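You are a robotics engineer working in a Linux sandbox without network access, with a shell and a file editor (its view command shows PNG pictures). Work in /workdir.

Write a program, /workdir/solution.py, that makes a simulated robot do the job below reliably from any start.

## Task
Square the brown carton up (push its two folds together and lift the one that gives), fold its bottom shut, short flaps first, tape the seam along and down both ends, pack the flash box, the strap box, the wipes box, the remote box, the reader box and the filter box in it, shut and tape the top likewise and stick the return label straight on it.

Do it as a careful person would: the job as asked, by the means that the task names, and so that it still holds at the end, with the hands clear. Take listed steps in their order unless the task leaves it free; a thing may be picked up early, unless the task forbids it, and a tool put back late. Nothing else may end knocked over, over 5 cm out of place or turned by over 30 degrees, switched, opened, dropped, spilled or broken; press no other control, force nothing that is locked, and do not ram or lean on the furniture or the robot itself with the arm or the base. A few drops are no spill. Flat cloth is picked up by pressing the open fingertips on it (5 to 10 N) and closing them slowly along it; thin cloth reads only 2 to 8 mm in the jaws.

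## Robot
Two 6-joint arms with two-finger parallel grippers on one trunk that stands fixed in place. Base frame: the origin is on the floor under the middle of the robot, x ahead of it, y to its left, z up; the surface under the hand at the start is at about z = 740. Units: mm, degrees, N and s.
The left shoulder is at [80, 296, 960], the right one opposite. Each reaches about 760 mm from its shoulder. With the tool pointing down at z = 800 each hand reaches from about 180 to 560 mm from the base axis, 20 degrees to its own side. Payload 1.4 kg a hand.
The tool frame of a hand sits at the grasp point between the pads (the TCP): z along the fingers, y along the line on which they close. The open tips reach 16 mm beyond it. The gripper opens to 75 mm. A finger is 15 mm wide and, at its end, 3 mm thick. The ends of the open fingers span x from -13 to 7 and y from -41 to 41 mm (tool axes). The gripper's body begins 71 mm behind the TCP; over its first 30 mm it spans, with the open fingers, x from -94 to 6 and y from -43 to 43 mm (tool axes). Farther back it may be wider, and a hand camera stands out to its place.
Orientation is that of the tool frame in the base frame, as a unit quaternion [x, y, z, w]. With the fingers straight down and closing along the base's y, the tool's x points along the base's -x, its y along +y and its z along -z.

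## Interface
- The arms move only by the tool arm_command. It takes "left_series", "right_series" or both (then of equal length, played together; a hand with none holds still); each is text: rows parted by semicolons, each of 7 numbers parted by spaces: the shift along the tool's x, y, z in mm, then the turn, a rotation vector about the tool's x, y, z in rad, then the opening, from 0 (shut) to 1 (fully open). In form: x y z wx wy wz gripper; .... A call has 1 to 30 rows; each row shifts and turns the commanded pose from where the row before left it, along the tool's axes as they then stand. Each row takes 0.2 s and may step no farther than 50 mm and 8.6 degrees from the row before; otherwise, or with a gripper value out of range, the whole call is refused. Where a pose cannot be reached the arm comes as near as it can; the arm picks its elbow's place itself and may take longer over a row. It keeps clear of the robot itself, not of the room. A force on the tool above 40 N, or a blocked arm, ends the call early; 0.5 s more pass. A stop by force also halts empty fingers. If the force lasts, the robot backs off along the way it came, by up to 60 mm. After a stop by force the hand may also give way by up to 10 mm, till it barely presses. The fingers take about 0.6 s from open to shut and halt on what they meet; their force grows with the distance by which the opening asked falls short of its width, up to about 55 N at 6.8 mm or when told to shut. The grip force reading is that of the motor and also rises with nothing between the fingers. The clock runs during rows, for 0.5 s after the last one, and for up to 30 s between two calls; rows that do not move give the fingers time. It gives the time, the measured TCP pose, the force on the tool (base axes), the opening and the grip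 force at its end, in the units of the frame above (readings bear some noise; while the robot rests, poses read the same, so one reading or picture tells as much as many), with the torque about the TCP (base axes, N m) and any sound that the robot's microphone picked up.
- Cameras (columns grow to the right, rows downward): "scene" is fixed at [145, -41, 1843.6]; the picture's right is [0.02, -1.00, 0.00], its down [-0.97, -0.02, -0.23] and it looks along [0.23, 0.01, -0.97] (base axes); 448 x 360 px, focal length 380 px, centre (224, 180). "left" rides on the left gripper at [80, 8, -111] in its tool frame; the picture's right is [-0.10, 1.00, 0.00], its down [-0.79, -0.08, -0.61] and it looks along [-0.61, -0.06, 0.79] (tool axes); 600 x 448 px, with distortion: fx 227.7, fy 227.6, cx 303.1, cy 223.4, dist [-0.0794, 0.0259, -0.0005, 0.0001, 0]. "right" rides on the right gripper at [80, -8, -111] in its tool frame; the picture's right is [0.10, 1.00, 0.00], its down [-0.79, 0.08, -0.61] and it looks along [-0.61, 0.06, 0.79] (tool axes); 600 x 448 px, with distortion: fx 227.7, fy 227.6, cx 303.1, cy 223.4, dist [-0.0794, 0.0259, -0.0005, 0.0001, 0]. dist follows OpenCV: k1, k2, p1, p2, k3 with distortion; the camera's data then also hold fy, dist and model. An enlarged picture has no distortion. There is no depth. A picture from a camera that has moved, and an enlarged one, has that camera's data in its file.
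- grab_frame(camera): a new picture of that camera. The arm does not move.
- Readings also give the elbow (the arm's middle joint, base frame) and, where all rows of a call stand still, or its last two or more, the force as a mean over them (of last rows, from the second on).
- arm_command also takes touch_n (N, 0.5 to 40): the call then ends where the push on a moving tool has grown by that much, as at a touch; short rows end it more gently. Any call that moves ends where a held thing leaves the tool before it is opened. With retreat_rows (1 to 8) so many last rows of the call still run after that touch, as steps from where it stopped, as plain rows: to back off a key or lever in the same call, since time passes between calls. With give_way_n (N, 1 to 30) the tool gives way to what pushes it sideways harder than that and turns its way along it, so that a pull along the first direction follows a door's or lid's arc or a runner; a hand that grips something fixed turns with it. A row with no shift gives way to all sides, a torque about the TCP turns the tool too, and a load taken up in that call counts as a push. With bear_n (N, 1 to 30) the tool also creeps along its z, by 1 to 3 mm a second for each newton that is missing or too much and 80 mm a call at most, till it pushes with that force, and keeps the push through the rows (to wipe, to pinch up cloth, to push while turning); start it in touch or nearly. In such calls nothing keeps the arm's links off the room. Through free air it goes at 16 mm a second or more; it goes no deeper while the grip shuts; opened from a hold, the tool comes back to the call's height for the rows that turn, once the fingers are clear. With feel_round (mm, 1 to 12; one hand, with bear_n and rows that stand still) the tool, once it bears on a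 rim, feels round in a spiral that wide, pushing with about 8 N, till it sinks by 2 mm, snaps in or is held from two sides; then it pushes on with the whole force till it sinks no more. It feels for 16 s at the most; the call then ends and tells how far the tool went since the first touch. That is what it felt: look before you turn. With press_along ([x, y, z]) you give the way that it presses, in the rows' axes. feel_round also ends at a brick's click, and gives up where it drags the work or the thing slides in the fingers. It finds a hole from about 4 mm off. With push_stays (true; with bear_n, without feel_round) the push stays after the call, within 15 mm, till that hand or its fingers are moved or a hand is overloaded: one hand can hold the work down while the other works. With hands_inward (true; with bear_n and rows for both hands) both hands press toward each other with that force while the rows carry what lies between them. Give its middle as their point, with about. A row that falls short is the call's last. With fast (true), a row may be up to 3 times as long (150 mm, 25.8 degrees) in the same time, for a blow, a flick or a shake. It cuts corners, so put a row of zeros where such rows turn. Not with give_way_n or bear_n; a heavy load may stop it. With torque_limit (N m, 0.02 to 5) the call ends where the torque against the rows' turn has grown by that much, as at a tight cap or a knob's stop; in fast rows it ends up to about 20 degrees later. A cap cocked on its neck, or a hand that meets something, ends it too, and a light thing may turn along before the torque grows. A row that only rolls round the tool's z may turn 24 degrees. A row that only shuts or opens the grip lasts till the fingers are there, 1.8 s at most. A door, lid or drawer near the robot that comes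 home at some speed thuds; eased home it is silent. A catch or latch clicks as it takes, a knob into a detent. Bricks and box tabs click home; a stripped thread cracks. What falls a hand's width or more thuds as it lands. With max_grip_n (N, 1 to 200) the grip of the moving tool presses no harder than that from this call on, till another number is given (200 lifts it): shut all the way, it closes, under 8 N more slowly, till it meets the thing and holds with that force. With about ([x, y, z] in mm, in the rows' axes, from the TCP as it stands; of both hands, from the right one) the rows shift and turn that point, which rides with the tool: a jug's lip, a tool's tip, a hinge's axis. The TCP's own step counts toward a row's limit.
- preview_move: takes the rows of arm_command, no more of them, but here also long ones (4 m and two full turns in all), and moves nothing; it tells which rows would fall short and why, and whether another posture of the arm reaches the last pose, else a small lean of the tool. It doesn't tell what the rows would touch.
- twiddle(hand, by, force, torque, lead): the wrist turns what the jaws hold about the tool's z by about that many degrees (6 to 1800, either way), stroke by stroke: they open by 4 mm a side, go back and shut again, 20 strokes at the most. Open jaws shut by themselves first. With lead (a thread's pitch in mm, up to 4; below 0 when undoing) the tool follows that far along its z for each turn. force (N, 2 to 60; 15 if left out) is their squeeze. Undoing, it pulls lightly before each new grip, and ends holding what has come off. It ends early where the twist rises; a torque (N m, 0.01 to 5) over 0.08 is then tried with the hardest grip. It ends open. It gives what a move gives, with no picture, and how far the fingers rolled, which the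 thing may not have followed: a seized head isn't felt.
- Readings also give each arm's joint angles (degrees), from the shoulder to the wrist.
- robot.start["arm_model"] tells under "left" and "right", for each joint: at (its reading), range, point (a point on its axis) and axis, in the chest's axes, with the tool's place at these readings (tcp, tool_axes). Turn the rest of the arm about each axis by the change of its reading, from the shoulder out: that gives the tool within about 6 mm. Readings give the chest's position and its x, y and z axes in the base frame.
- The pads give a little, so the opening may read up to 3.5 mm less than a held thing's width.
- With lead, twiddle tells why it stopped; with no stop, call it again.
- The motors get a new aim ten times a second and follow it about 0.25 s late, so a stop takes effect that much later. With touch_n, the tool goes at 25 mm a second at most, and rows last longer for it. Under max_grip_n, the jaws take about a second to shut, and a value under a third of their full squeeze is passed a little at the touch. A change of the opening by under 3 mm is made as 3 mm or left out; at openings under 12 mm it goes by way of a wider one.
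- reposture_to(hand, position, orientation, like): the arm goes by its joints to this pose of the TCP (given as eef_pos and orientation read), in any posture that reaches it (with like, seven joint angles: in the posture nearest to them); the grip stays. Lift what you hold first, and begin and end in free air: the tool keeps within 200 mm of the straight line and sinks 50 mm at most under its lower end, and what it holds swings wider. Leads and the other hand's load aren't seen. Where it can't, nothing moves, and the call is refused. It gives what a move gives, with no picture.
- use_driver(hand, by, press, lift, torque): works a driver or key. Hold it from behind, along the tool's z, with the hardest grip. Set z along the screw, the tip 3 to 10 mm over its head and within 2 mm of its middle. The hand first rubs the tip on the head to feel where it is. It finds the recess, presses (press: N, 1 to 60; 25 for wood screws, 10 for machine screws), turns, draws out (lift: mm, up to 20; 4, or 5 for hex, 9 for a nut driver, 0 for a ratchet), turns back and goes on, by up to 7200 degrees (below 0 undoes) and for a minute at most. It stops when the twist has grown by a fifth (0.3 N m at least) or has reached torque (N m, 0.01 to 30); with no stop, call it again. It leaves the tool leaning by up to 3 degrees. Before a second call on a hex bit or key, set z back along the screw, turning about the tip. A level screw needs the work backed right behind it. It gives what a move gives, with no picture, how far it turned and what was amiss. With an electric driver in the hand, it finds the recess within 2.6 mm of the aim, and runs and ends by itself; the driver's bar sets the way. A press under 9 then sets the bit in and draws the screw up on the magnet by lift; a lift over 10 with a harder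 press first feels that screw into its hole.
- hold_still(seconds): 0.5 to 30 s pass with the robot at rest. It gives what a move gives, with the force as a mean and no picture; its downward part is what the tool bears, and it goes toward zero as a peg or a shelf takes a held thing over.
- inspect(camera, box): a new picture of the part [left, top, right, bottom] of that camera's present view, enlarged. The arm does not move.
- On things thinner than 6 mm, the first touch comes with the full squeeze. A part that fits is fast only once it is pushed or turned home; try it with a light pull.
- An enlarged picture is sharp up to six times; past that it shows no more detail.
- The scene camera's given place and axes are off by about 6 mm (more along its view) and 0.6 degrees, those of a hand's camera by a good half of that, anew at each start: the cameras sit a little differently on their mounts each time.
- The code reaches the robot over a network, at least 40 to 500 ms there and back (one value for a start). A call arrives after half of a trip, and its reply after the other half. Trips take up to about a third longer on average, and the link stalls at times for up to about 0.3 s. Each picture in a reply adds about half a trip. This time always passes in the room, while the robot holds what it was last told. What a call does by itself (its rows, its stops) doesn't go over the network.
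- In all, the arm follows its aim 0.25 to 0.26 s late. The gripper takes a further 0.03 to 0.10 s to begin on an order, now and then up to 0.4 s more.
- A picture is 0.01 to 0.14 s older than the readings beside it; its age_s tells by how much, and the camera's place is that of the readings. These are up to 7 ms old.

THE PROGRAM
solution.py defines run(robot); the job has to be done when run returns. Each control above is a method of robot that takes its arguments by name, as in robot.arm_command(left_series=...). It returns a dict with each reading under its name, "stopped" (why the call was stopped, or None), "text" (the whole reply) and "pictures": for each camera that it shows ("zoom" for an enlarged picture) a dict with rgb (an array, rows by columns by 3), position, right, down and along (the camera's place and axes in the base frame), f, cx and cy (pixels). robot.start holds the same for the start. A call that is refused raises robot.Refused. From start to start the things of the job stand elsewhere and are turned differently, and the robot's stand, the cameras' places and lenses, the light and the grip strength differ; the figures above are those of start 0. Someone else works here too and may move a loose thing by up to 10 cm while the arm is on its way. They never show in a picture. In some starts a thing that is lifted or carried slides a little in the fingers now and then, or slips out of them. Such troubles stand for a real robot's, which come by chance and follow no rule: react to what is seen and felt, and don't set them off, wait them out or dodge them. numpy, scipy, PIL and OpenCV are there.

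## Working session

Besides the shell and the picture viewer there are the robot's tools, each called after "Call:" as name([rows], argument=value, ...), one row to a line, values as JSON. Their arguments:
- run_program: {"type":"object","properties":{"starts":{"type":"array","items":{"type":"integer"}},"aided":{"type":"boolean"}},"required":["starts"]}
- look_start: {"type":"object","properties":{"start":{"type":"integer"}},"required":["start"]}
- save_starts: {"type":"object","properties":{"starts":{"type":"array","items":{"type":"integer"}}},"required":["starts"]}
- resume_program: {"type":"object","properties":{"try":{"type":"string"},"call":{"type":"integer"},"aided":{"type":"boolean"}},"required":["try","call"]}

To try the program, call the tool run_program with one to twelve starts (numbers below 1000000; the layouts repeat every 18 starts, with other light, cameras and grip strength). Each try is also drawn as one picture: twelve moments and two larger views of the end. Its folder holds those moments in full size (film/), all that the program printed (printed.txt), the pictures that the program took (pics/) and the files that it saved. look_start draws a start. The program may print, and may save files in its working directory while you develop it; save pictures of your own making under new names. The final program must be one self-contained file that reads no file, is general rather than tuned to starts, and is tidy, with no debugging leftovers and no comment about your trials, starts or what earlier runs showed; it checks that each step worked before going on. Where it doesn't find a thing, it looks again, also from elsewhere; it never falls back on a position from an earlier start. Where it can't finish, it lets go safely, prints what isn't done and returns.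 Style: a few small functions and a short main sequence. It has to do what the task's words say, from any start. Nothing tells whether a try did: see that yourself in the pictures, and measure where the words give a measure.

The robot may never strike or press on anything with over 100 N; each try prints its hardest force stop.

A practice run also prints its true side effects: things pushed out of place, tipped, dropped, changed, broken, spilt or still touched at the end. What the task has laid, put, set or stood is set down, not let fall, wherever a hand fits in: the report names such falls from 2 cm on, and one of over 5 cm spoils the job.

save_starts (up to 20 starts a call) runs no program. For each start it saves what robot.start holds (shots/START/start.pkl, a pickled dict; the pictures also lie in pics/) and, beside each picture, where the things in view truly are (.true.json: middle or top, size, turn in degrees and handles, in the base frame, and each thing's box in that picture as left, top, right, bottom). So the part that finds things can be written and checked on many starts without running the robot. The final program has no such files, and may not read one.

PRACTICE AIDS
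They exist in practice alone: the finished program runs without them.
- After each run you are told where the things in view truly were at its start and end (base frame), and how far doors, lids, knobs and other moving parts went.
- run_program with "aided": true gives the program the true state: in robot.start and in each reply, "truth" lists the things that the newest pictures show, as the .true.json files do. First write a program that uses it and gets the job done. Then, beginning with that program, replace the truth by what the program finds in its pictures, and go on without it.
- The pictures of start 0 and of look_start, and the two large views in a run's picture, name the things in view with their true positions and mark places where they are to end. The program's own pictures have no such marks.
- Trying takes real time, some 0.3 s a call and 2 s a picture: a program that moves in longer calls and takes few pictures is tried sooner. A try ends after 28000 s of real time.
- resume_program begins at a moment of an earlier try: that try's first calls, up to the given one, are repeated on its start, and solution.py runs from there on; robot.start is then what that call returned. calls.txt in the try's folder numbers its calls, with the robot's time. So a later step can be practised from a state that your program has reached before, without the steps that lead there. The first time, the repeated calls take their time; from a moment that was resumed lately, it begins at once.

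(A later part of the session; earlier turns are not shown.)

```bash
cd /workdir; cat src/6_bench.py src/8_planner.py
```

```text
# ---------------------------------------------------------------- looking and planning

ROOM = corners((-500, -1500, TABLE), (1500, 1500, TABLE))


class Bench(Rig):
    """The robot at the table, with the places where it has last seen the things."""

    def __init__(self, robot):
        super().__init__(robot)
        self.places, self.forms = {}, {}

    def note(self, thing, place):
        self.places[thing.name], self.forms[thing.name] = place, thing
        self.blocks[thing.name] = [Block(place, *solid) for solid in thing.solids]
        return place

    def forget(self, name):
        self.blocks.pop(name, None)

    def postures(self, hand, count=30000):
        """Random postures that hold the tool, pointing downward, over the table."""
        q = RANDOM.uniform((-75, -25, 35, -72, -72, -108), (75, 75, 155, 80, 72, 108), (count, 6))
        p, R = forward(q, self.arms[hand].base)
        q = q[(p[:, 0] > 240) & (p[:, 2] > 820) & (p[:, 2] < 1080) & (R[:, 2, 2] < -.1)]
        return q[self.clearance(hand, q, 75) > 22]

    def outlook(self, hand, point, offset):
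        """A posture in which a hand's camera sees a point from about this offset, clear of the fingers."""
        q, lens = self.postures(hand), self.arms[hand].mounted
        p, R = forward(q, self.arms[hand].base)
        eye = p + R @ lens.position
        sight = np.einsum('nij,ni->nj', R, point - eye) / norm(point - eye)[:, None]
        cost = norm(eye - point - offset) + 600 * np.maximum(norm(sight - (-.15, 0, .99)) - .2, 0)
        return self.arms[hand].way(q[cost.argmin()], 75)

    def hand_view(self, hand, points, side):
        self.travel(hand, self.outlook(hand, points.mean(0), vec(*side) / norm(side) * (130 + norm(np.ptp(points, axis=0)) / 2)))
        return self.view(points, hand)

    def looks(self, points, near, free):
        """Ever more views of some points: as the arms stand, with the free ones drawn back, and from their cameras."""
        yield [self.view(points, camera) for camera in ('scene', *near)]
        for hand in free:
            self.rest(hand, 2)
        scene = self.view(points)
        yield [scene]
        for side in (-.2, 0, 1), (-.5, .5, 1), (-.5, -.5, 1):
            for hand in sorted(free, key=lambda hand: norm(SHOULDER[hand] - points.mean(0)))[:1]:
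                yield [scene, self.hand_view(hand, points, side)]

    def sweep(self, free):
        """Views of the whole table."""
        yield [self.view(ROOM)]
        for hand in free:
            for y in 520, 330, 120:
                middle = vec(self.places['table'].x + 200, SIDE[hand] * y, TABLE)
                yield [self.hand_view(hand, around(middle[None], 220), (-.3, 0, 1))]
            self.rest(hand, 2)

    def guesses(self, thing, view, near=ORIGIN, reach=np.inf):
        """Places on the table, clear of other things, where a view shows a patch of a thing's colour."""
        kinds, point, least = thing.clue
        others = [block for other in (GUN, FEEDER, LEAFLET) if other.name != thing.name
                  for block in self.blocks.get(other.name, ())]
        spots = [spot for spot in view.blobs(kinds, point[2], least)
                 if self.inset(spot) > 0 and norm(spot[:2] - near[:2]) < reach
                 and all(block.distance(spot) > 0 for block in others)]
        return [Place(*spot[:2], yaw).moved(-point[0], -point[1]) for spot in spots[:6]
                for yaw in range(-90, thing.period - 90, 15)]

    def inset(self, points):
        """How far points lie inside the table's edge."""
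        return -self.blocks['table'][0].distance(points * (1, 1, 0) + 370 * Z)

    def spot(self, forms, views, starts, least=.5):
        """The form and place of a thing that agree best with these views, if one shows this share of it well."""
        found = [(form, search(views, form.shape, starts)) for form in forms if starts]
        found.sort(key=lambda hit: -sum(view.score(placed(hit[0].shape, *hit[1])) for view in views))
        for form, place in found[:1]:
            shape = placed(form.shape, *place)
            sights = [(view.seen(shape), view.match(shape) - form.match) for view in views]
            if any(seen > least and fits > 0 for seen, fits in sights) and all(
                    seen < .3 or fits > -.3 for seen, fits in sights):
                return form, place
        return None

    def find(self, *forms, near=(), free=HANDS):
        """Looks for a thing, in any of these forms, round its last place and then everywhere.

        near: hands whose cameras help from where they are; free: those that may be moved for a better look.
        """
        name = forms[0].name
        last, found = self.places.get(name), None
        if last:
            points = np.vstack([points_of(placed(form.shape, *last)) for form in forms])
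            found = self.spot(forms, [self.view(around(points, 30), camera) for camera in ('scene', *near)], [last], .3)
            if not found or found[1].apart(last) > 30:
                found = self.seek(forms, self.looks(around(points, 130), near, free), last, 220)
        found = found or self.seek(forms, self.sweep(free), ORIGIN, np.inf)
        if not found:
            raise Failed(f'the {name} is not to be seen')
        return self.note(found[0], found[1].facing((last or ORIGIN).yaw, found[0].period))

    def seek(self, forms, looks, near, reach):
        for views in looks:
            guesses = [guess for view in views for guess in self.guesses(forms[0], view, near, reach)]
            found = self.spot(forms, views, [near] * (near != ORIGIN) + guesses)
            if found:
                return found
        return None

    def stays(self, name, near):
        """Tells whether a thing is still where it was last seen, as far as pictures from here show."""
        form, place = self.forms[name], self.places[name]
        shape = placed(form.shape, *place)
        views = [self.view(around(points_of(shape), 30), camera) for camera in ('scene', *near)]
        views = [view for view in views if view.seen(shape) > .25]
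        return not views or (max(view.match(shape) for view in views) > form.match - .2
                             and search(views, form.shape, [place]).apart(place) < 20)

    def survey(self):
        """Finds the table and what lies on it in the scene camera's picture. Gives the things that it shows well."""
        view = self.view(ROOM)
        table = self.note(TOP, search([view], TOP.shape, [(x, y, 0) for x in (200, 300) for y in (0, 150)]))
        wood = view.lens.lift(np.argwhere(view.kinds.T == WOOD), TABLE)
        wood = table.local(wood[(self.inset(wood) > 0) & (wood[:, 0] < table.x + 250)])
        self.blocks['table'][0] = Block(table, (0, np.percentile(wood[:, 1], .3), 0), (820, 620, TABLE))
        starts = [table.moved(x, y, yaw) for x in (410, 450, 490) for y in range(-100, 101, 50) for yaw in (-20, 0, 20)]
        leaflet = search([view], LEAFLET.shape, starts)
        self.note(LEAFLET, leaflet if 380 < table.local(leaflet.at(0, 0, 0))[0] < 540 else table.moved(390))
        shown = []
        for thing in TRAY, FLAT, GUN, FEEDER:
            found = self.spot([thing], [view], self.guesses(thing, view))
            if found:
                shown.append(thing)
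                self.note(thing, found[1].facing(0, thing.period))
        return view, shown

    def finger_postures(self, hand, backdrop, count):
        """Postures, unlike each other, in which the scene camera shows both fingertips against a light ground."""
        light = cv2.blur(np.isin(backdrop.kinds, (WOOD, CARD, WHITE)).astype(np.float32), (15, 15)) > .9
        q, lens = self.postures(hand, 60000), backdrop.lens
        p, R = forward(q, self.arms[hand].base)
        tips = p[:, None] + vec((0, 40, 12), (0, -40, 12)) @ R.transpose(0, 2, 1)
        column, row = np.clip(lens.project(tips), 0, lens.size - 1).astype(int).T
        sight = abs(np.einsum('nij,ni->nj', R, p - lens.position)) / norm(p - lens.position)[:, None]
        ahead = p + (R @ (-.3, 0, .95)) * (p[:, 2:] - TABLE) / np.maximum(-R[:, 2:] @ (-.3, 0, .95), .1)
        good = (light[row, column].all(0) & (np.minimum(row, column).min(0) > 10) & (sight[:, 1] < .6)
                & (sight[:, 2] < .8) & (p[:, 2] < 1000) & (REGION.distance(ahead) < -60) & (SIDE[hand] * p[:, 1] > -130))
        middles, radii = balls(q[good], self.arms[hand].base, 75)
        q = np.array([k for k, ends, m in zip(q[good], tips[good], middles)
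                      if not hidden(lens.position, ends, m[:15], radii[:15] + 15).any()])
        if len(q) < count:
            raise Failed('the scene camera does not show the work place')
        chosen, weights = [q[0]], vec(2, 2, 1.5, 1, 1, .7)
        while len(chosen) < count:
            chosen.append(q[np.min([norm((q - k) * weights) for k in chosen], 0).argmax()])
        return chosen

    def finger_shots(self, hand, backdrop):
        arm, shots, chosen = self.arms[hand], [], self.finger_postures(hand, backdrop, 11)
        while chosen:
            q = chosen.pop(int(np.argmin([norm(k - arm.q) for k in chosen])))
            self.travel(hand, arm.way(q, 75))
            for camera, points in ('scene', arm.point() + corners((-60,) * 3, (60,) * 3)), (hand, ROOM):
                view = self.view(points, camera, arms_too=True)
                shots.append(Shot(camera, hand, arm.joints() - arm.offsets, arm.width, view))
        self.rest(hand, 2)
        return shots

    def calibrate(self):
        """Shows the fingers to the scene camera and the table to the hands' cameras, and solves for their errors."""
        for hand in HANDS:
            self.rest(hand, 2)
        backdrop, things = self.survey()
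        self.blocks['unknown'] = [Block(self.places['table'], (0, -620, 0), (820, 620, 815))]
        shots = [Shot('scene', None, None, 0, self.view(around(points_of(placed(t.shape, *self.places[t.name])), 40)))
                 for t in things]
        for attempt in range(2):
            shots += [shot for hand in HANDS for shot in self.finger_shots(hand, backdrop)]
            calibration = Calibration(shots, things, [self.places[thing.name] for thing in things])
            if calibration.solve() < 1.6:
                break
        self.scene_error, errors = calibration.split(calibration.errors)
        for hand, arm in self.arms.items():
            arm.offsets, arm.mount, arm.base = errors[hand]
            arm.aim = Way(*arm.pose(), arm.aim.grip, ZERO, ZERO)
        del self.blocks['unknown']


# ---------------------------------------------------------------- carrying plans out

def ease(lacks, usual, spreads):
    """The cost and the numbers that leave the least lacks and stray little from the usual ones."""
    if not len(usual):
        return 0, []
    found = least_squares(lambda u: np.r_[lacks(usual + u * spreads), u], np.zeros(len(usual)), max_nfev=15, ftol=.01)
    return found.cost, list(usual + found.x * spreads)


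def usual_numbers(plan):
    return plan.__defaults__ or ()


class Planner(Bench):
    """Suits plans to the arms' reach and to the room on the table, and carries them out."""

    def strain(self, phases, thing):
        """By how much each way of a plan for a thing falls short of the joints' limits and of room."""
        tracks, lacks, covers = {hand: [] for hand in HANDS if hand in phases[0]}, [], []
        for phase, (hand, ways) in itertools.product(phases, tracks.items()):
            ways += phase.get(hand) or ways[-1:] * max(len(phase.get(other, ())) for other in HANDS)
        for hand, ways in tracks.items():
            arm = self.arms[hand]
            q = arm.solve(ways)
            covers += balls(q, arm.base, 0)
            lacks += [9 - slack(q - arm.offsets).ravel(),
                      .4 * (8 - self.clearance(hand, q, ways[0].grip, (thing.name, *HANDS)))]
        if len(tracks) > 1:
            lacks += [.4 * (10 - ball_gaps(*covers)[:, :7].min(-1))]
        return np.maximum(np.concatenate(lacks), 0)

    def crowding(self, thing, place):
        """By how much a thing at a place would overhang the table or come too near others."""
        grid = vec(*itertools.product(np.linspace(0, 1, 5), np.linspace(0, 1, 5), (0, 1)))
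        points = place.world(np.vstack([low + grid * (vec(*high) - low) for low, high in thing.solids]))
        points[:, 2] = np.maximum(points[:, 2], TABLE + 5)
        gaps = [min(block.distance(points).min() for block in blocks) for name, blocks in self.blocks.items()
                if name not in (thing.name, 'table')]
        return np.maximum(np.r_[.4 * (10 - self.inset(points).min()), .6 * (25 - vec(*gaps))], 0)

    def suit(self, thing, plan, place):
        """How badly a plan suits a place at best, and the plan's numbers for that."""
        usual = usual_numbers(plan)
        cost, numbers = ease(lambda x: self.strain(plan(place, *x), thing), usual, np.full(len(usual), 10))
        return cost, numbers

    def choose(self, thing, plan, place):
        return plan(place, *self.suit(thing, plan, place)[1])

    def station(self, thing, guesses, *plans):
        """A place for a thing, near one of the guesses, where there is room for it and for all these plans."""
        def lacks(x):
            place, numbers = Place(*x[:3]), iter(x[3:])
            strains = [self.strain(plan(place, *itertools.islice(numbers, len(usual_numbers(plan)))), thing)
                       for plan in plans]
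            return np.concatenate([*strains, self.crowding(thing, place)])

        usual = [number for plan in plans for number in usual_numbers(plan)]
        starts = sorted(([*guess, *usual] for guess in guesses), key=lambda x: norm(lacks(x)))[:4]
        return Place(*min(ease(lacks, x, (60, 60, *np.full(len(x) - 2, 10))) for x in starts)[1][:3])

    def do(self, *phases):
        for phase in phases:
            if self.move(**phase):
                raise Failed('a hand was stopped')

    def steer(self, hand, ways, axes=(1, 1, 1), within=1):
        """Goes through ways in free air and makes up, along these axes, for what friction holds the arm back."""
        bias = ZERO
        for way in ways:
            for _ in range(4):
                self.do({hand: [way.but(bias)]})
                miss = (way.p - self.arms[hand].point(way.at)) * axes
                if norm(miss) < within:
                    break
                bias = bias + miss

    def hover(self, phase):
        for hand in HANDS:
            if hand in phase:
                self.travel(hand, *phase[hand])

    def withdraw(self, *hands):
        for hand in hands or HANDS:
            self.rest(hand, 1)

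    def approach(self, forms, plan, free=HANDS):
        """Does the first two phases of a plan, anew whenever the thing has moved meanwhile. Gives the other phases."""
        thing, place = forms[0], self.find(*forms, free=free)
        for _ in range(5):
            numbers = self.suit(thing, plan, place)[1]
            hover = plan(place, *numbers)[0]
            hands = [hand for hand in HANDS if hand in hover]
            self.hover(hover)
            before, place = place, self.find(*forms, near=hands, free=free)
            hover, down, *rest = plan(place, *numbers)
            if place.apart(before) < 25 and all(norm(self.arms[hand].aim.tcp - hover[hand][0].tcp) < 30 for hand in hands):
                self.do(hover)
                if not self.move(**down, touch_n=14) and self.stays(thing.name, hands):
                    return rest
                self.do(hover)
                place = self.find(*forms, near=hands, free=free)
        raise Failed(f'the {thing.name} cannot be reached')

    def take(self, hand, thing, plan, free=HANDS):
        """Picks a thing up, and notes how it sits in the jaws."""
        arm = self.arms[hand]
        shut, up = self.approach([thing], plan, free)
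        place, way, (p, R) = self.places[thing.name], arm.aim, arm.pose()
        self.do(shut)
        if abs(arm.width - thing.freight.width) > 5:
            raise Failed(f'the {thing.name} is not in the jaws')
        self.forget(thing.name)
        arm.carry(thing, Grasp(place.local(p) * (1, 0, 1), place.R.T @ way.R @ rot(Y, rotvec(way.R.T @ R)[1])))
        self.do(up)

    def holds(self, hand):
        arm = self.arms[hand]
        return bool(arm.held) and abs(arm.width - arm.held.freight.width) < 6

    def check_grasp(self, hand, near=()):
        """Looks whether the held thing has slid in the jaws, and notes how it sits now."""
        def model(*slide):
            return posed(solid(arm.held.shape), *arm.grasp.slid(*slide).pose(*arm.pose()))

        arm = self.arms[hand]
        views = [self.view(around(points_of(model(0, 0, 0)), 30), camera) for camera in ('scene', *(near or [hand]))]
        if not self.holds(hand):
            raise Failed(f'the {arm.held.name} has slipped out of the jaws')
        arm.carry(arm.held, arm.grasp.slid(*fit(views, model, ZERO, (4, 4, 3), 3, 3)))

    def lay(self, hand, place):
        """Sets the held thing down."""
        arm = self.arms[hand]
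        thing = arm.held
        self.travel(hand, picking(hand, thing, arm.grasp, place)[0][hand][0].but(grip=0))
        self.check_grasp(hand)
        hover, down, _, _ = picking(hand, thing, arm.grasp, place)
        way = down[hand][-1].but(grip=0)
        self.do({hand: [way.but(30 * Z), way.but(3 * Z)], 'step': 10})
        arm.carry()
        self.do({hand: [way]}, {hand: down[hand][-1:]}, {hand: down[hand][::-1] + hover[hand]})
        self.note(thing, place)

    def recover(self):
        """Eases off, lifts the hands clear, sets down what they carry and draws them back."""
        for hand, arm in self.arms.items():
            if arm.held and not self.holds(hand):
                self.note(arm.held, Place(*arm.point()[:2], self.places[arm.held.name].yaw))
                arm.carry()
            way = Way(*arm.pose(), 0 if arm.held else max(arm.width + 10, arm.aim.grip), ZERO, ZERO)
            if arm.aim.force.any() or self.clearance(hand, arm.joints(), arm.width) < 15:
                self.go(hand, way)
                self.go(hand, way.but(25 * (Z - way.R[:, 2])), way.but(110 * Z - 25 * way.R[:, 2]))
        for hand, arm in self.arms.items():
            if arm.held and arm.held.solids:
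                self.lay(hand, self.places[arm.held.name])
        self.withdraw()
```

```bash
cd /workdir; cat src/7_plans.py
```

```text
# ---------------------------------------------------------------- plans
# A plan gives the phases of a step for the place of a thing. A phase holds the ways of one hand or both and their
# pace; the first one is where the hands hover. A plan's numbers with defaults may be varied to suit the arms' reach.

def both(step, ways):
    """A phase for both hands, from a function that gives the ways for a side."""
    return dict(step=step, **{hand: ways(side) for hand, side in SIDE.items()})


SLIDE = 60  # how far the opened carton is shoved to the right, to make room for folding it over


def squaring(flat, along=-28, left_aside=44, left=10, right_aside=46, right=26):
    """The left hand stops one fold, and the right one pushes the other against it, lifts it and folds it over."""
    def stop(y, z, push=0, down=0):
        return Way(flat.at(along, 185 + y, TABLE + z), lean(left_aside, left, flat.yaw), 0, flat.R @ (0, -push, -down))

    def poke(y, z, push=0, down=0, steeper=0):
        return Way(flat.at(along, y - 185, TABLE + z), lean(steeper - right_aside, right, flat.yaw), 35,
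                   flat.R @ (0, push, -down), vec(6, -17.5, 16.5))

    def fold(angle, push, down=0, slide=0):
        return poke(151 - slide - 150 * cos(angle), 3.5 + 150 * sin(angle), push, down, max(angle - 80, 0) / 2.5)

    def arc(*stops):
        return dict(step=6, left=[stop(1, 0, push, 4) for _, push, _ in stops], right=[fold(*at) for at in stops])

    along = np.clip(along, -38, 30)
    return (dict(left=[stop(8, 90)], right=[poke(-15, 90)]),
            dict(step=10, left=[stop(7, 12), stop(7, 0), stop(7, 0, 0, 4)],
                 right=[poke(-15, 12), poke(-15, 0), poke(-15, 0, 0, 3)]),
            dict(right=[poke(-15, 8.7), poke(-7, 8.7), poke(-2, 8.7), poke(4, 8.7)]),
            arc((2.5, 5, 0), (5, 9, 0), (8, 17, 0), (12, 17, 0), (18, 15, 0), (30, 9, 0), (45, 6, 0)),
            arc((60, 4, 1), (75, 3.5, 3), (90, 3, 7), (99, 1.5, 12)),
            dict(step=8, left=[stop(14, 8), stop(18, 30), stop(8, 30, 3), stop(8 - SLIDE, 30, 6), stop(8 - SLIDE, 30, 3)],
                 right=[*2 * [fold(99, 1.5, 12)], fold(99, 2, 6), fold(99, 2, 6, SLIDE), fold(100, 1.5, 12, SLIDE)]),
            dict(left=[stop(30 - SLIDE, 45), stop(175 - SLIDE, 190)]),
            dict(step=8, right=[fold(angle, 0, down, SLIDE) for angle, down in ((110, 11), (122, 8), (136, 6))]),
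            dict(step=8, right=[fold(120, 0, 3, SLIDE), fold(105, 0, 1, SLIDE), fold(97, 0, 0, SLIDE).but(12 * Z),
                                fold(90, 0, 0, SLIDE).but(55 * Z)]))


Tipping = namedtuple('Tipping', 'along z far half after angle', defaults=[90])
CARRY = Tipping(0, 840, 100, 111.5, (0, 0, 0), 0)
SHIFT = Tipping(0, 820, 80, 76.5, (0, 0, 0), 0)
STAND_UP = Tipping(-10, 840, 137, 111.5, (-25, 0, -90))
FIRST_FLIP = Tipping(0, 866, 110, 76.5, (0, 0, 0))
SECOND_FLIP = Tipping(-20, 852, 73, 76.5, (0, 0, 0))


def tipping(kind, place, end, pitch):
    """Both hands hug the carton and turn its near side up, so that it comes to stand at end.

    kind tells the grip's place along the carton and its height, how far the far side lies beyond it, half the
    carton's width, and the carton's place after the turn as seen from the grip.
    """
    def hug(step, *stops):
        return both(step, lambda side: [
            Way(at.at(0, side * (kind.half + out), z), at.R @ rot(Y, -angle) @ rot(X, -side * 27) @ DOWN, 0,
                -side * push * at.R @ Y, vec(-2, -4 * side, 14)) for at, z, angle, out, push in stops])

    start, end = place.moved(kind.along), end.moved(yaw=-kind.after[2]).moved(-kind.after[0])
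    level, last = TABLE + kind.far - 2, pitch - kind.angle
    turn = [(start.toward(end, u)._replace(yaw=start.toward(end, min(2 * u, 1)).yaw),
             TABLE + 15 + (kind.z - TABLE) * cos(t) + kind.far * sin(t), pitch - t, 0, 9)
            for u, t in np.linspace((0, 0), (1, kind.angle), 7)]
    return (hug(15, (start, kind.z + 65, pitch, 40, 0)), hug(15, (start, kind.z, pitch, 22, 0)),
            hug(5, (start, kind.z, pitch, 0, 0), (start, kind.z, pitch, 0, 9)), hug(15, *turn),
            hug(4, (end, level, last, 0, 9), (end, level, last, 0, 0), (end, level, last, 25, 0)),
            hug(15, (end, level + 55, 0, 40, 0)))


def short_flaps(place, hinge, deepest, ahead):
    """Each hand folds the short flap on its side in to its deepest angle, and draws out again."""
    frame = place.moved(yaw=90)

    def way(side, angle, off=0, out=62):
        along, normal = vec(0, -side * sin(angle), cos(angle)), vec(0, side * cos(angle), sin(angle))
        R = lean(0, np.interp(angle, (0, 60, 150), (ahead, ahead - 12, 3)), frame.yaw) @ DOWN
        R = R @ rot(X, -side * np.interp(angle, (0, 80, 150), (45, 30, 18))) @ DOWN @ rot(Z, 90 * side)
        return Way(frame.world(vec(0, side * 110, hinge) + out * along + (1.5 + off) * normal), R, 0,
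                   frame.R @ normal * (-3 if angle > 5 and not off else 0))

    return (both(15, lambda side: [way(side, 0, 35, 110)]), both(15, lambda side: [way(side, 0, 22)]),
            both(10, lambda side: [way(side, min(angle, deepest[side])) for angle in range(0, 157, 12)]),
            both(10, lambda side: [way(side, min(angle, deepest[side]), 2) for angle in (125, 105, 85)]
                 + [way(side, 90, 120)]))


def swivelling(hand, place, end, z, ahead):
    """A hand pinches the long flap on its side and drags the carton to end."""
    def pinch(at, up, grip):
        return Way(at.at(0, SIDE[hand] * 76, z + up), lean(0, ahead, at.yaw), grip, ZERO, ZERO)

    return ({hand: [pinch(place, 60, 50)]}, {hand: [pinch(place, 0, 50)], 'step': 10},
            {hand: [pinch(place, 0, 0)], 'max_grip_n': 200},
            {hand: [*(pinch(place.toward(end, k / 8), 3, 0) for k in range(9)), pinch(end, 0, 0)], 'step': 10, 'turn': 4},
            {hand: [pinch(end, 0, 50)]}, {hand: [pinch(end, 60, 50)]})


def flap_way(place, side, hinge, angle, along=-15, push=0, off=0, out=63):
    """A fingertip on a long flap that stands at an angle, out from its hinge and off its face."""
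    normal = vec(0, side * cos(angle), sin(angle))
    point = vec(along, side * 74, hinge) + out * vec(0, -side * sin(angle), cos(angle)) + (1.5 + off) * normal
    return Way(place.world(point), lean(side * 55, 0, place.yaw + (30 if side > 0 else -5)), 0,
               -push * place.R @ normal, vec(-2, -3 * side, 16))


def flap_fold(place, side, hinge):
    """Ways that hover beside a long flap, come up to it and fold it shut."""
    return ([flap_way(place, side, hinge, 0, off=40, out=115)],
            [flap_way(place, side, hinge, 0, off=off, out=66) for off in (22, 2)],
            [flap_way(place, side, hinge, angle, np.interp(angle, (45, 80), (-15, -15 - 18 * side)), 5.5)
             for angle in (0, 8, 15, 22, 30, 45, 60, 75, 90)])


def pin_way(place, top, along, across, push, up=0, drag=0):
    """The left fingertip on the shut flaps, leaning well to the left."""
    return Way(place.at(along, across, top + up), lean(59, 0, place.yaw + 22), 0, place.R @ (drag, 0, -push),
               vec(-2, -3, 16))


def pinning(place, hinge):
    """The left hand slides over the seam, to hold both shut flaps, and the right one leaves."""
    return (dict(step=5, left=[pin_way(place, hinge + 2, -40, *stop) for stop in ((11, 5), (-14, 3), (-14, 12))]),
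            dict(right=[flap_way(place, -1, hinge, 90, 3, off=3), flap_way(place, -1, hinge, 90, 3, off=90, out=10)]))


def holding(place, hinge):
    """The left hand comes down on flaps that are shut already."""
    return tuple(dict(step=8, left=[pin_way(place, hinge + 2, -40, -14, *stop)]) for stop in ((0, 90), (0, 20), (12, 0)))


def bottom_long_flaps(place):
    """Both hands fold the long flaps at once."""
    hinge = UPSIDE_DOWN + 50.5
    return (*(both(step, lambda side: flap_fold(place, side, hinge)[k]) for k, step in enumerate((15, 10, 8))),
            *pinning(place, hinge))


def top_long_flaps(place):
    """The left hand holds the near short flap down on the boxes while the right long flap is folded, then its own."""
    def press(along, z, *force):
        return Way(place.at(along, 28, hinge + z), lean(-4, 25, place.yaw), 0, place.R @ (force or ZERO))

    def hold(push, down):
        return flap_way(place, -1, hinge, 90, 15, out=58).but(force=place.R @ (0, push, -down))

    hinge = UPRIGHT + 50.5
    left, right = (flap_fold(place, side, hinge) for side in (1, -1))
    return (dict(left=[press(-58, 110)], right=right[0]),
            dict(left=[press(-58, 60)]),
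            dict(step=8, left=[press(-58, 32), press(-52, 2, 0, 0, -3), press(-50, -17, 0, 0, -13)]),
            dict(step=10, right=right[1]),
            dict(step=8, left=10 * [press(-50, -17, 0, -4, -13)], right=right[2] + [hold(0, 15)]),
            dict(step=12, left=[press(-52, 7), press(-70, 120), left[0][0].but(25 * Z), *left[0], *left[1]]),
            dict(step=8, left=left[2], right=5 * [hold(4, 15)] + [hold(push, 12) for push in (3, 2, 1, 0)]),
            *pinning(place, hinge))


FROM_BEHIND = Grasp(vec(50, 0, 767), lean(0, 15) @ rot(Z, 180))  # leaves the camera over the gun's head, for taping


def from_front(ahead):
    return Grasp(vec(45, 0, 767), lean(0, ahead))


def from_above(box, ahead):
    return Grasp(vec(0, 0, 744 + max(box_size(box)[2] - 4, 22)), lean(0, ahead))


def picking(hand, thing, grasp, place):
    """Hovers over a thing, goes down, grips it and lifts it."""
    def ways(grip, *stops):
        return [Way(place.world(grasp.p + (-back, 0, up)), place.R @ grasp.R, grip, ZERO, ZERO) for back, up in stops]

    wide, back = np.clip(thing.freight.width + 24, 60, 75), 45 * grasp.R[0, 2]
    return ({hand: ways(wide, (back, 80))}, {hand: ways(wide, (0, 35), (0, 0)), 'step': 12},
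            {hand: ways(0, (0, 0)), 'max_grip_n': thing.freight.squeeze},
            {hand: ways(0, (0, 30), (back, 90)), 'step': 12})


def stroke(place, top, grasp):
    """Rolls tape up the far end, along the seam and down the near end, and cuts it; the left hand holds the carton."""
    def gun(along, up, steep, push=0, down=0):
        axes = place.R @ rot(Y, steep) @ rot(X, 90)
        return grasp.way(ROLLER, place.at(along, 0, top + up), axes, 0, place.R @ (push, 0, -down))

    def pin(*numbers, **more):
        return pin_way(place, top, *numbers, **more)

    return (dict(left=[pin(-40, -14, 12)], right=[gun(150, 55, 62)]), dict(right=[gun(150, 0, 70), gun(140, -41, 82)]),
            dict(step=4, left=[pin(-40, -14, 12), *2 * [pin(-40, -14, 12, drag=5)], *5 * [pin(-40, -14, 12)]],
                 right=[gun(127, -41, 82), gun(121.5, -41, 82, -9), gun(121.5, -8, 82, -9), gun(124, 16, 80),
                        gun(100, 18, 76), gun(100, 11.5, 76, 0, 7), gun(60, 11.5, 68, 0, 7), gun(30, 11.5, 58, 0, 7)]),
            dict(step=10, left=[pin(-40, -14, 0, 12), pin(-20, 50, 0, 12), pin(-20, 50, 12)]),
            dict(step=4, left=5 * [pin(-20, 50, 12)] + 2 * [pin(-20, 50, 20, drag=-5)],
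                 right=[gun(-40, 11.5, 50, 0, 7), gun(-100, 11.5, 42, 0, 7), gun(-104, 14, 42), gun(-126, 14, 40),
                        gun(-126, -14, 38), gun(-121.5, -14, 38, 9), gun(-121.5, -50, 38, 9)]),
            dict(turn=1.5, right=[gun(-121.5, -50, 52, 9)]),
            dict(step=5, left=[pin(-20, 50, 12)], right=[gun(-140, -45, 52)]),
            dict(left=[pin(-20, 50, 0, 5), pin(-20, 110, 0, 70)], right=[gun(-150, -30, 52), gun(-150, 50, 50)]))


# a box's place in the carton, the floor under it, and how far the hand leans ahead to take it, to set it and aside
Berth = namedtuple('Berth', 'along across floor take ahead aside')
BERTHS = [Berth(55, 28, 748, 28, 32, 17), Berth(55, -27, 748, 28, 32, 17), Berth(50, -36, 780, 12, 24, 13),
          Berth(50, 42, 788, 12, 24, 13), Berth(48, 31, 748, 20, 26, 17), Berth(48, -29, 748, 20, 26, 17)]


def box_size(box):
    (low, high), = box.solids
    return vec(*high) - low


def box_drop(box, berth, place, grasp):
    """Lowers a box between the flaps to its berth, and leaves it there."""
    def ways(grip):
        return [Way(place.at(along - back, berth.across * share, z),
                    lean(-np.sign(berth.across) * berth.aside * share, ahead, place.yaw), grip, ZERO, ZERO)
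                for back, share, z in ((3, 0, 985), (3, 0, 865), (3, .3, 835), (0, 1, max(level + 12, 812)), (0, 1, level))]

    length, width, height = box_size(box)
    taken, up = atan2(grasp.R[0, 2], -grasp.R[2, 2]), grasp.p[2] - 744
    ahead = np.clip(berth.ahead, taken - 8, taken + 12)
    along = berth.along + grasp.p[0] - (up - height / 2) * sin(ahead - taken)
    level = berth.floor + up + 6 + length / 4 * abs(sin(ahead - taken))
    return (dict(left=ways(0)[:1]), dict(step=10, left=ways(0)[1:]), dict(left=ways(width + 8)[-1:]),
            dict(left=ways(width + 8)[-2::-1]))


def label_axes(yaw, pitch):
    """The tool pointing along yaw and down by pitch, with one finger above the other."""
    return rot(Z, yaw) @ rot(Y, pitch) @ np.column_stack([-Y, -Z, X])


def label_pick(feeder, pitch=25, aside=0):
    """Slips the jaws over the label's free end, grips it and peels it off the feeder."""
    def way(back, up, grip):
        return Way(feeder.at(-57 - back, 0, 820 + up), label_axes(feeder.yaw + aside, pitch), grip, ZERO, ZERO)

    return (dict(right=[way(35, 80, 34)]), dict(step=10, right=[way(35, 10, 34), way(0, 0, 34)]),
            dict(right=[way(0, 0, 0)], max_grip_n=200), dict(step=8, right=[way(25, 25, 0), way(25, 60, 0), way(10, 140, 0)]))


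LABEL_GRASP = Grasp(ZERO, label_axes(0, 0))


def label_spot(place):
    return place.moved(0, -31)


def label_stick(place, grasp=LABEL_GRASP):
    """The right hand lays the label down from its far end on, and the left one holds it and presses it on."""
    def lay(along, up, grip=0):
        return grasp.way(17 * X, spot.at(along, 0, top + up), spot.R @ rot(Y, 28), grip)

    def dab(along, across, up, push=0):
        return Way(spot.at(along, across, top + up), lean(40, 10, place.yaw), 0, -push * Z, vec(-2, -3, 16))

    spot, top = label_spot(place), UPRIGHT + 53
    dabs = [dab(along, across, *stop) for along in (44, 15, -15, -44) for across in (-20, 20)
            for stop in ((12, 0), (2, 0), (0, 8), (12, 0))]
    return (dict(right=[lay(-28, 120)], left=[dab(35, 130, 100)]), dict(step=10, right=[lay(-28, 80)]),
            dict(step=3, right=[lay(-28, 62), lay(-35, 45), lay(-43, 25), lay(-47, 6)]),
            dict(step=8, left=[dab(32, 0, 50), dab(32, 0, 2), dab(32, 0, 0, 8)]), dict(right=[lay(-47, 8, 11)]),
            dict(step=4, right=[lay(-75, 15, 11), lay(-83, 50, 11)]),
            dict(step=8, left=[dab(32, 0, 12), *dabs, dab(-44, 40, 70)]))
```

```bash
cd /workdir; cat src/9_job.py; cat dev/exp_main.py; cat dev/hooks.py
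```

```text
# ---------------------------------------------------------------- the job

TO_FOLD, SEALED = carton(UPRIGHT, OPEN, SHUT), carton(UPRIGHT, SHUT, SHUT)


class Job(Planner):
    """The steps of the job. Each looks first at how things stand, so it can be begun anew."""

    def __init__(self, robot):
        super().__init__(robot)
        self.home = None

    def middle(self, x, yaw):
        """A place for the carton between the tray and the tape gun, at least x ahead."""
        gun = self.home or self.places[GUN.name]
        return Place(max(x, self.places['table'].x + 90), (self.places['tray'].y + gun.y) / 4, yaw)

    def expect(self, wanted, *others, why):
        self.find(wanted, *others)
        if self.forms[wanted.name] is not wanted:
            raise Failed(why)

    def prepare(self):
        self.calibrate()
        self.survey()
        for thing in TRAY, GUN, FEEDER, FLAT:
            self.find(thing)
        for box in BOXES:
            self.places[box.name] = self.places['tray']
            self.find(box)

    def take_gun_from_front(self):
        self.take(RIGHT, GUN, lambda place, ahead=10: picking(RIGHT, GUN, from_front(ahead), place))
        self.home = self.home or self.places[GUN.name]

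    def turn_gun(self):
        """Lays the gun down so that it can be gripped from behind."""
        self.take_gun_from_front()
        place = self.places[GUN.name]
        self.blocks['work'] = [Block(self.middle(400, 0), (-150, -170, 0), (150, 170, 790)),
                               Block(self.places['carton'], (-90, -255, 0), (20, 0, 790))]
        guesses = [Place(place.x + x, place.y + y, yaw).moved(-90) for x in (-50, 0, 50) for y in (-140, -70, 0)
                   for yaw in (-100, -80, 70, 90)]
        grasp, load, self.right.load = self.right.grasp, self.right.load, Load()
        park = self.station(GUN, guesses, lambda park: picking(RIGHT, GUN, FROM_BEHIND, park),
                            lambda park: picking(RIGHT, GUN, grasp, park))
        self.right.load = load
        del self.blocks['work']
        self.lay(RIGHT, park)
        self.withdraw(RIGHT)

    def return_gun(self):
        self.take_gun_from_front()
        self.lay(RIGHT, self.home)
        self.withdraw(RIGHT)
        if self.find(GUN).apart(self.home) > 30:
            raise Failed('the tape gun is not back in its place')

    def square(self):
        near, crack, *rest, back = self.approach([FLAT], squaring)
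        rise = self.right.point(self.right.aim.at)[2] - TABLE - 1.3
        self.steer(RIGHT, [way.but(rise * Z) for way in near[RIGHT]], Z)
        self.do(crack, *rest)
        self.wait(2)
        self.do(back)
        self.note(lying(), self.places['carton'].moved(0, 75 - SLIDE))
        self.withdraw()
        self.expect(lying(), lying(30), FLAT, why='the carton has not stayed square')

    def tip(self, kind, thing, after, guess, pitch, *plans):
        """Turns the carton by a quarter, to a place that suits the next plans."""
        place = self.find(thing)
        end = self.station(after, [guess], lambda end, pitch=pitch: tipping(kind, place, end, pitch), *plans)
        self.do(*self.approach([thing], lambda place, pitch=pitch: tipping(kind, place, end, pitch)))
        self.note(after, end)
        self.withdraw()
        self.expect(after, thing, why='the carton has not turned')

    def fold_short_flaps(self, height, lower, deepest):
        forms = [carton(height, upper, lower) for upper in (HALF_SHUT, OPEN)]
        fold, back = self.approach(forms, lambda place, ahead=20: short_flaps(place, height + 46.5, deepest, ahead))
        self.do(fold)
        self.wait(9)
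        self.do(back)
        self.withdraw()
        self.expect(*forms, why='the short flaps are not folded')

    def swivel(self, hand, thing, guess, *plans):
        """Drags the carton by a long flap to a place that suits the next plans."""
        z = thing.solids[0][1][2] - 16
        place = self.find(thing)
        roomy = thing._replace(solids=[*thing.solids, ((0, -30, 0), (170, 30, 900))]) if hand == LEFT else thing
        end = self.station(roomy, [guess], lambda end, ahead=45: swivelling(hand, place, end, z, ahead), *plans)
        shut, *rest = self.approach([thing], lambda place, ahead=45: swivelling(hand, place, end, z, ahead))
        self.do(shut)
        if self.arms[hand].width < 1.2:
            raise Failed('the flap is not in the jaws')
        self.do(*rest)
        self.note(thing, end)
        self.withdraw()
        if self.find(thing).apart(end) > 45:
            raise Failed('the carton has not followed')

    def seal(self, height, lower, plan):
        """Folds the long flaps shut and tapes the seam."""
        forms = shut, ajar, _ = [carton(height, upper, lower) for upper in (SHUT, AJAR, HALF_SHUT)]
        self.find(*forms)
        stuck = self.forms['carton'] is shut
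        self.do(*self.approach(forms, (lambda place: holding(place, height + 50.5)) if stuck else plan))
        if self.left.point(self.left.aim.at)[2] > height + 66:
            raise Failed('the long flaps do not shut')
        self.note(shut, self.places['carton'])
        self.take(RIGHT, GUN, lambda place: picking(RIGHT, GUN, FROM_BEHIND, place), [RIGHT])
        place = self.find(shut, near=[LEFT], free=())
        self.travel(RIGHT, *stroke(place, height + 52.5, self.right.grasp)[0][RIGHT])
        self.check_grasp(RIGHT)
        self.heard = ''
        self.do(*stroke(place, height + 52.5, self.right.grasp))
        strips = [strip.count('rip') for strip in self.heard.split('snap')]
        self.attempt(Job.lay_gun)
        if max(strips[:-1], default=0) < 15:
            raise Failed('the tape has not gone on in one strip')
        self.expect(shut, ajar, why='the tape does not hold')

    def lay_gun(self):
        self.withdraw(LEFT)
        if self.right.held:
            self.lay(RIGHT, self.places[GUN.name])
        self.withdraw(RIGHT)

    def pack(self, number):
        box, berth = BOXES[number], BERTHS[number]
        self.take(LEFT, box, lambda place, ahead=berth.take: picking(LEFT, box, from_above(box, ahead), place))
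        place = self.find(TO_FOLD, free=[RIGHT])
        self.hover(box_drop(box, berth, place, self.left.grasp)[0])
        self.check_grasp(LEFT)
        hover, lower, let_go, back = box_drop(box, berth, place, self.left.grasp)
        self.do(hover, lower)
        self.wait()
        self.left.carry()
        self.do(let_go, back)
        self.withdraw()

    def shift(self):
        self.blocks['home'] = [Block(self.home, *solid) for solid in GUN.solids]
        self.tip(SHIFT, SEALED, SEALED, self.middle(410, 25), 25, lambda place: label_stick(place))
        self.forget('home')

    def take_label(self):
        self.do(*self.approach([FEEDER], label_pick))
        if self.right.width < .15 and self.stays(FEEDER.name, ()):
            raise Failed('the label is still on its feeder')
        self.right.carry(HELD_LABEL, LABEL_GRASP)

    def stick_label(self):
        if self.right.held:
            self.hover(label_stick(self.find(SEALED, free=[LEFT]), self.right.grasp)[0])
            self.check_grasp(RIGHT, [LEFT])
            *lay, press = label_stick(self.find(SEALED, near=[LEFT], free=[LEFT]), self.right.grasp)
            self.hover(lay[0])
            self.right.carry()
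            self.do(*lay)
            self.withdraw(RIGHT)
            self.do(press)
            self.withdraw()
        spot = self.note(STUCK_LABEL, label_spot(self.find(SEALED)))
        if self.find(STUCK_LABEL).apart(spot) > 25:
            raise Failed('the label is not straight on the carton')

    def stand_up(self):
        def hug(place, pitch=64):
            return tipping(STAND_UP, place, place.moved(yaw=-90), pitch)[:3]

        if self.suit(lying(), hug, self.find(lying()))[0] > 2:
            self.tip(CARRY, lying(), lying(), self.middle(400, 0), 25, hug)
        self.tip(STAND_UP, lying(), carton(UPSIDE_DOWN), self.middle(330, -90), 62,
                 lambda place, ahead=20: short_flaps(place, UPSIDE_DOWN + 46.5, {1: 138, -1: 138}, ahead))

    def shut_bottom(self):
        self.fold_short_flaps(UPSIDE_DOWN, OPEN, {1: 138, -1: 138})

    def turn_bottom(self):
        self.swivel(LEFT, carton(UPSIDE_DOWN, HALF_SHUT), self.middle(450, -22), bottom_long_flaps,
                    lambda place: stroke(place, UPSIDE_DOWN + 52.5, FROM_BEHIND))

    def tape_bottom(self):
        self.seal(UPSIDE_DOWN, OPEN, bottom_long_flaps)

    def flip_once(self):
        self.tip(FIRST_FLIP, carton(UPSIDE_DOWN, SHUT), ON_END, self.middle(405, 0), 69,
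                 lambda place, pitch=64: tipping(SECOND_FLIP, place, place, pitch))

    def flip_again(self):
        self.tip(SECOND_FLIP, ON_END, TO_FOLD, self.middle(400, 0), 64,
                 lambda place: [phase for box, berth in zip(BOXES[:4], BERTHS)
                                for phase in box_drop(box, berth, place, from_above(box, 20))[:2]])

    def turn_between(self):
        self.swivel(RIGHT, TO_FOLD, self.middle(385, 90),
                    lambda place: box_drop(BOXES[4], BERTHS[4], place.moved(yaw=-180), from_above(BOXES[4], 20)),
                    lambda place, ahead=20: short_flaps(place.moved(yaw=-180), UPRIGHT + 46.5, {1: 100, -1: 145}, ahead))
        self.note(TO_FOLD, self.places['carton'].moved(yaw=-180))

    def shut_top(self):
        self.fold_short_flaps(UPRIGHT, SHUT, {1: 100, -1: 145})

    def turn_top(self):
        self.swivel(LEFT, carton(UPRIGHT, HALF_SHUT, SHUT), self.middle(450, -22), top_long_flaps,
                    lambda place: stroke(place, UPRIGHT + 52.5, FROM_BEHIND))

    def tape_top(self):
        self.seal(UPRIGHT, SHUT, top_long_flaps)

    def attempt(self, step, *arguments):
        """Does a step, and begins it anew a few times if it fails."""
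        for tries_left in range(3, -1, -1):
            try:
                return step(self, *arguments)
            except (Failed, self.robot.Refused):
                with contextlib.suppress(Failed, self.robot.Refused):
                    self.recover()
                if not tries_left:
                    raise


STEPS = [('find the things', Job.prepare), ('lay the tape gun ready', Job.turn_gun),
         ('square the carton up', Job.square), ('stand it on its top', Job.stand_up),
         ('fold the short bottom flaps', Job.shut_bottom), ('turn the carton for taping', Job.turn_bottom),
         ('shut and tape the bottom', Job.tape_bottom), ('tip the carton on its end', Job.flip_once),
         ('stand it upright', Job.flip_again),
         *((f'pack the {box.name}', Job.pack, k) for k, box in enumerate(BOXES[:4])),
         ('turn the carton for packing', Job.turn_between),
         *((f'pack the {box.name}', Job.pack, k) for k, box in enumerate(BOXES[4:], 4)),
         ('fold the short top flaps', Job.shut_top), ('turn the carton for taping again', Job.turn_top),
         ('shut and tape the top', Job.tape_top), ('set the carton ready for the label', Job.shift),
         ('put the tape gun back', Job.return_gun), ('peel the label off', Job.take_label),
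         ('stick the label on', Job.stick_label)]


def run(robot):
    job = Job(robot)
    for number, (_, *step) in enumerate(STEPS):
        try:
            job.attempt(*step)
        except (Failed, robot.Refused) as error:
            print(f'Stopped, as {error}. Not done:', ', '.join(name for name, *_ in STEPS[number:]))
            return
from hooks import *
import json
def key(s): return s[1].__name__+''.join(map(str,s[2:]))
def run(robot):
    cfg=json.load(open('/workdir/dev/cfg.json')); G.peeks=cfg.get('peeks',()); keys=[key(s) for s in STEPS]; first=0
    if robot.start['t']>0: job,name=restore(robot); first=keys.index({'pack_four':'pack3'}.get(name,name))+1
    else: job=Job(robot)
    G.job=job
    for s in STEPS[first:]:
        job.attempt(*s[1:])
        if s[1].__name__=='pack': robot.grab_frame(camera='left'); robot.grab_frame(camera='scene'); log('>> BOXES',boxes_line())
        save(job,key(s))
        if key(s)==cfg['until']: break
"""development aids: logs, saved pictures, truth"""
import pickle,sys,glob,os,time,traceback,numpy as np,cv2
import sol
from sol import *
np.set_printoptions(precision=1,suppress=True,linewidth=250)
class G: n=0; t=0; truth={}; f=None; rig=None; cpu=0; t0=time.time(); peeks=()
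def log(*a):
    if G.f is None: G.f=open('log.txt','w')
    print(' '.join(str(x) for x in a).replace('[ ','[').replace('  ',' ').replace('  ',' '),file=G.f,flush=True)
class Spy:
    def __init__(s,robot): s.robot=robot; s.start=robot.start; s.Refused=robot.Refused; s.note(robot.start)
    def note(s,r):
        G.t=r.get('t',G.t); G.last=r
        for t in r.get('truth',[]): G.truth[t['name']]=dict(t,n=G.n)
    def __getattr__(s,name):
        def f(**k):
            G.n+=1; r=getattr(s.robot,name)(**k); s.note(r); return r
        return f
def where():
    return '/'.join([f.name for f in traceback.extract_stack() if f.filename.endswith(('sol.py','exp.py')) and f.name not in('run','play','move','go','picture','view','note','looks','<listcomp>','attempt','<lambda>','do')][-3:])
def state(rig,arms,extra=''):
    r=G.last; more={k:v for k,v in r.items() if not k.startswith(('left','right','chest','stop')) and k not in('t','text','pictures','truth')}
    more.update({k:v for k,v in r.items() if 'out of reach' in k})
    for a in arms:
        at=a.aim.at if a.aim.at.any() else TIP; p=a.point(at)
        log(f'#{G.n} t={G.t} {where()} {a.hand[0]} p{p} e{p-a.aim.tcp-a.aim.R@at} F{a.force} w{a.width} q{a.q.round().astype(int)}',(r.get('stopped') or '')[:70],more or '',extra); more=''
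_play=Rig.play
def play(s,rows,options):
    for a in rows:
        q=a.solve([w for w,_ in rows[a]])-a.offsets; m=slack(q).min(-1)
        if m.min()<0: log('LIMIT',where(),a.hand,round(m.min()),q[m.argmin()])
    r=_play(s,rows,options); state(s,rows); return r
Rig.play=play
_pic=Rig.picture
def picture(s,points,camera):
    rgb,given=_pic(s,points,camera); G.rgb=rgb; return rgb,given
Rig.picture=picture
_view=Rig.view
def view_(s,points,camera='scene',**k):
    v=_view(s,points,camera,**k)
    pickle.dump(dict(png=cv2.imencode('.png',G.rgb)[1],kinds=cv2.imencode('.png',v.kinds)[1],lens=tuple(v.lens),raw=tuple(v.given),scale=v.scale,cam=camera,where=where(),truth=dict(G.truth),n=G.n,wood=s.wood[camera],
        arms={h:dict(q=a.q,joints=a.joints(),width=a.width,reading=a.reading,held=a.load.balls,force=a.force) for h,a in s.arms.items()}),open(f'p{G.n:04d}_{camera}.pkl','wb'))
    return v
Rig.view=view_
def load(f):
    d=pickle.load(open(f,'rb')); d['rgb']=cv2.imdecode(d.pop('png'),1); d['lens']=Lens(*d['lens']); d['raw']=Lens(*d['raw'])
    if 'kinds' in d: d['v']=View(d['lens'],cv2.imdecode(d['kinds'],0),d['raw'],d.get('scale',(1100 if d['cam']=='scene' else 250)/d['lens'].f))
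    return d
TRUE={'tray':('loan tray',90),'carton':('brown carton',90),'tape gun':('red tape gun',0),'label feeder':('return label',90)}
def true_place(name):
    k,off=TRUE.get(name,(name,90)); t=G.truth.get(k)
    return t and Place(*(t['handles'][0] if 'gun' in k else t['centre'])[:2],t['yaw']+off).moved(0,-75*(name=='carton'))
_note=Bench.note
def note(s,thing,place):
    t=true_place(thing.name); d=None if t is None else vec(place.x-t.x,place.y-t.y,wrap(place.yaw-t.yaw,180))
    log(f'@{G.n} {where()} {thing.name}',vec(*place),'' if d is None else f'off{d}'); return _note(s,thing,place)
Bench.note=note
_solve=Calibration.solve
def solve(s):
    t=time.process_time(); r=_solve(s); x=s.errors
    log('CAL %.2f'%r,len(s.sightings),len(s.misses(x)),x[:6],x[6:12],x[12:15],x[18:21],x[21:27],x[27:30],x[33:36],'cpu %.0f'%(time.process_time()-t)); return r
Calibration.solve=solve
def save(job,name):
    job.wait(); r=job.robot; job.robot=None
    pickle.dump(dict(job=job,n=G.n,truth=G.truth,name=name,key=keyof(G.last)),open(f's_{name}.pk','wb')); job.robot=r; log(f'=== {name} call {G.n} t={G.t} cpu {time.process_time():.0f} wall {time.time()-G.t0:.0f}')
def keyof(r): return vec(r['t'],*r['left_eef_pos'],*r['right_eef_pos'])
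def restore(robot):
    best=None
    for f in sorted(glob.glob('/workdir/runs/*/s_*.pk'),reverse=True):
        try: d=pickle.load(open(f,'rb'))
        except Exception: continue
        miss=norm(np.r_[d['job'].left.reading[0],d['job'].right.reading[0]]-keyof(robot.start)[1:])+(abs(d['key'][0]-robot.start['t']) if 'key' in d else .3)
        if best is None or miss<best[0]: best=miss,d,f
        if miss<.6: break
    miss,d,f=best; log('RESTORED',f,'miss %.1f'%miss); job=d['job']; job.robot=robot; G.n=d['n']; G.truth=d['truth']
    if 'key' not in d and d['name'] in('prepare','turn_gun'): job.note(FLAT,job.places['carton'].moved(0,-75))
    for a in job.arms.values():
        a.read(robot.start)
        if not hasattr(a,'held'): a.carry()
        if not hasattr(a,'unsure'): a.unsure=True
    job.heard=''
    return job,d['name']
def shots(run,start=None,cam='*'):
    fs=glob.glob(f'/workdir/runs/{run:03d}_start{"*" if start is None else start}/p[0-9]*_{cam}.pkl')
    return sorted((load(f) for f in fs),key=lambda d:d['n'])
def montage(ims,cols=4,h=300,out='m',names=None):
    ims=[cv2.resize(i,(int(i.shape[1]*h/i.shape[0]),h),interpolation=cv2.INTER_AREA if i.shape[0]>h else cv2.INTER_CUBIC) for i in ims]; w=max(i.shape[1] for i in ims)
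    m=np.zeros((h*((len(ims)+cols-1)//cols),w*min(cols,len(ims)),3),'uint8')
    for k,i in enumerate(ims):
        m[k//cols*h:k//cols*h+h,k%cols*w:k%cols*w+i.shape[1]]=i
        if names: cv2.putText(m,str(names[k]),(k%cols*w+2,k//cols*h+12),0,.4,(0,255,255))
    cv2.imwrite(f'/workdir/pics/{out}.png',m[...,::-1])
PAL=np.array([(255,0,255),(220,200,160),(140,90,50),(255,140,0),(0,130,130),(255,0,0),(0,200,0),(0,0,255),(255,255,0),(128,128,128),(0,0,0),(255,255,255)],'uint8')
def start(n): return pickle.load(open(f'/workdir/shots/{n}/start.pkl','rb'))
def draw(rgb,lens,shape,k=2):
    im=cv2.resize(rgb,None,fx=k,fy=k,interpolation=cv2.INTER_CUBIC)
    for p,_ in shape: cv2.polylines(im,[cv2.convexHull((lens.project(p)*16*k-8).astype(np.int32))],True,(0,255,255),1,cv2.LINE_AA,4)
    return im
def truth_line():
    T={k:v for k,v in G.truth.items() if v['n']>G.n-4}
    s=' '.join(''.join(w[0] for w in k.split()[2:])+'=%.0f'%v['now'] for k,v in sorted(T.items()) if 'now' in v and abs(v['now'])>2.5 and not k.endswith(('back wall','right wall')))
    c=T.get('brown carton'); i=T.get('brown carton inside')
    return s+(f" in{vec(*i['top'])} {i['yaw']}" if i else f" front{vec(*c['centre'])} {c['yaw']}" if c else '')
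def note2(s,thing,place):
    if thing.name!='carton' or thing is FLAT: return note(s,thing,place)
    log(f'@{G.n} {where()} carton',vec(*place),truth_line() if 'find' in where() else ''); return _note(s,thing,place)
Bench.note=note2
_spot=Bench.spot
def spot(s,forms,views,starts,*a):
    r=_spot(s,forms,views,starts,*a)
    if starts and not r:
        p=search(views,forms[0].shape,starts); sh=placed(forms[0].shape,*p); log(f'?{G.n} {where()} {forms[0].name} rejected',vec(*p),['%.2f/%.2f'%(v.seen(sh),v.match(sh)) for v in views])
    return r
Bench.spot=spot

def peek(job,tag=''):
    job.robot.grab_frame(camera='scene'); log('>>',tag,truth_line())
def resumed(run,st,name):
    f=f'/workdir/runs/{run:03d}_start{st}/s_{name}.pk'; open('/workdir/dev/from','w').write(f); print(f'{run:03d}_start{st}',pickle.load(open(f,'rb'))['n'])

_do=Planner.do
def do(s,*phases):
    for p in phases:
        _do(s,p)
        if any(k in [f.name for f in traceback.extract_stack()] for k in G.peeks) and not any(k in where() for k in('steer','approach')): peek(s)
Planner.do=do

def boxes_line():
    i=G.truth['brown carton inside']; P=Place(*i['top'][:2],i['yaw']).facing(G.job.places['carton'].yaw)
    return ' '.join(f"{b.name[:3]}{P.local(vec(*t['centre'])).round()}{wrap(t['yaw']+90-P.yaw,180):.0f}/{t.get('tilt')}" for b in BOXES for t in [G.truth.get(b.name)] if t and t['n']>G.n-3 and norm(P.local(vec(*t['centre']))[:2])<170)

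_recover=Planner.recover
def recover(s):
    e=sys.exc_info(); log('FAIL',' < '.join(f'{f.name}:{f.lineno}' for f in traceback.extract_tb(e[2])[:0:-1] if f.filename.endswith('sol.py')),e[1]); peek(s); return _recover(s)
Planner.recover=recover
_check=Planner.check_grasp
def check(s,hand,*near):
    a=s.arms[hand]; g=a.grasp; _check(s,hand,*near); t=G.truth.get({"label":"return label"}.get(a.held.name) or TRUE.get(a.held.name,(a.held.name,))[0]); p,R=a.grasp.pose(*a.pose()); p0,R0=g.pose(*a.pose())
    c=vec(94,17,769) if 'gun' in a.held.name else a.held.freight.middle
    log(f'GRASP@{G.n}',a.held.name,g.local(a.grasp.p),rotvec(g.R.T@a.grasp.R),'true-was',vec(*t['centre'])-p0-R0@c,'true-now',vec(*t['centre'])-p-R@c,'tilt',t.get('tilt'),'age',G.n-t['n'])
Planner.check_grasp=check
_stays=Bench.stays
def stays(s,name,near):
    r=_stays(s,name,near)
    if not r: log(f'MOVED@{G.n}',name,true_place(name) and vec(*true_place(name)),vec(*s.places[name]))
    return r
Bench.stays=stays
View.__new__.__defaults__=(1,)
```

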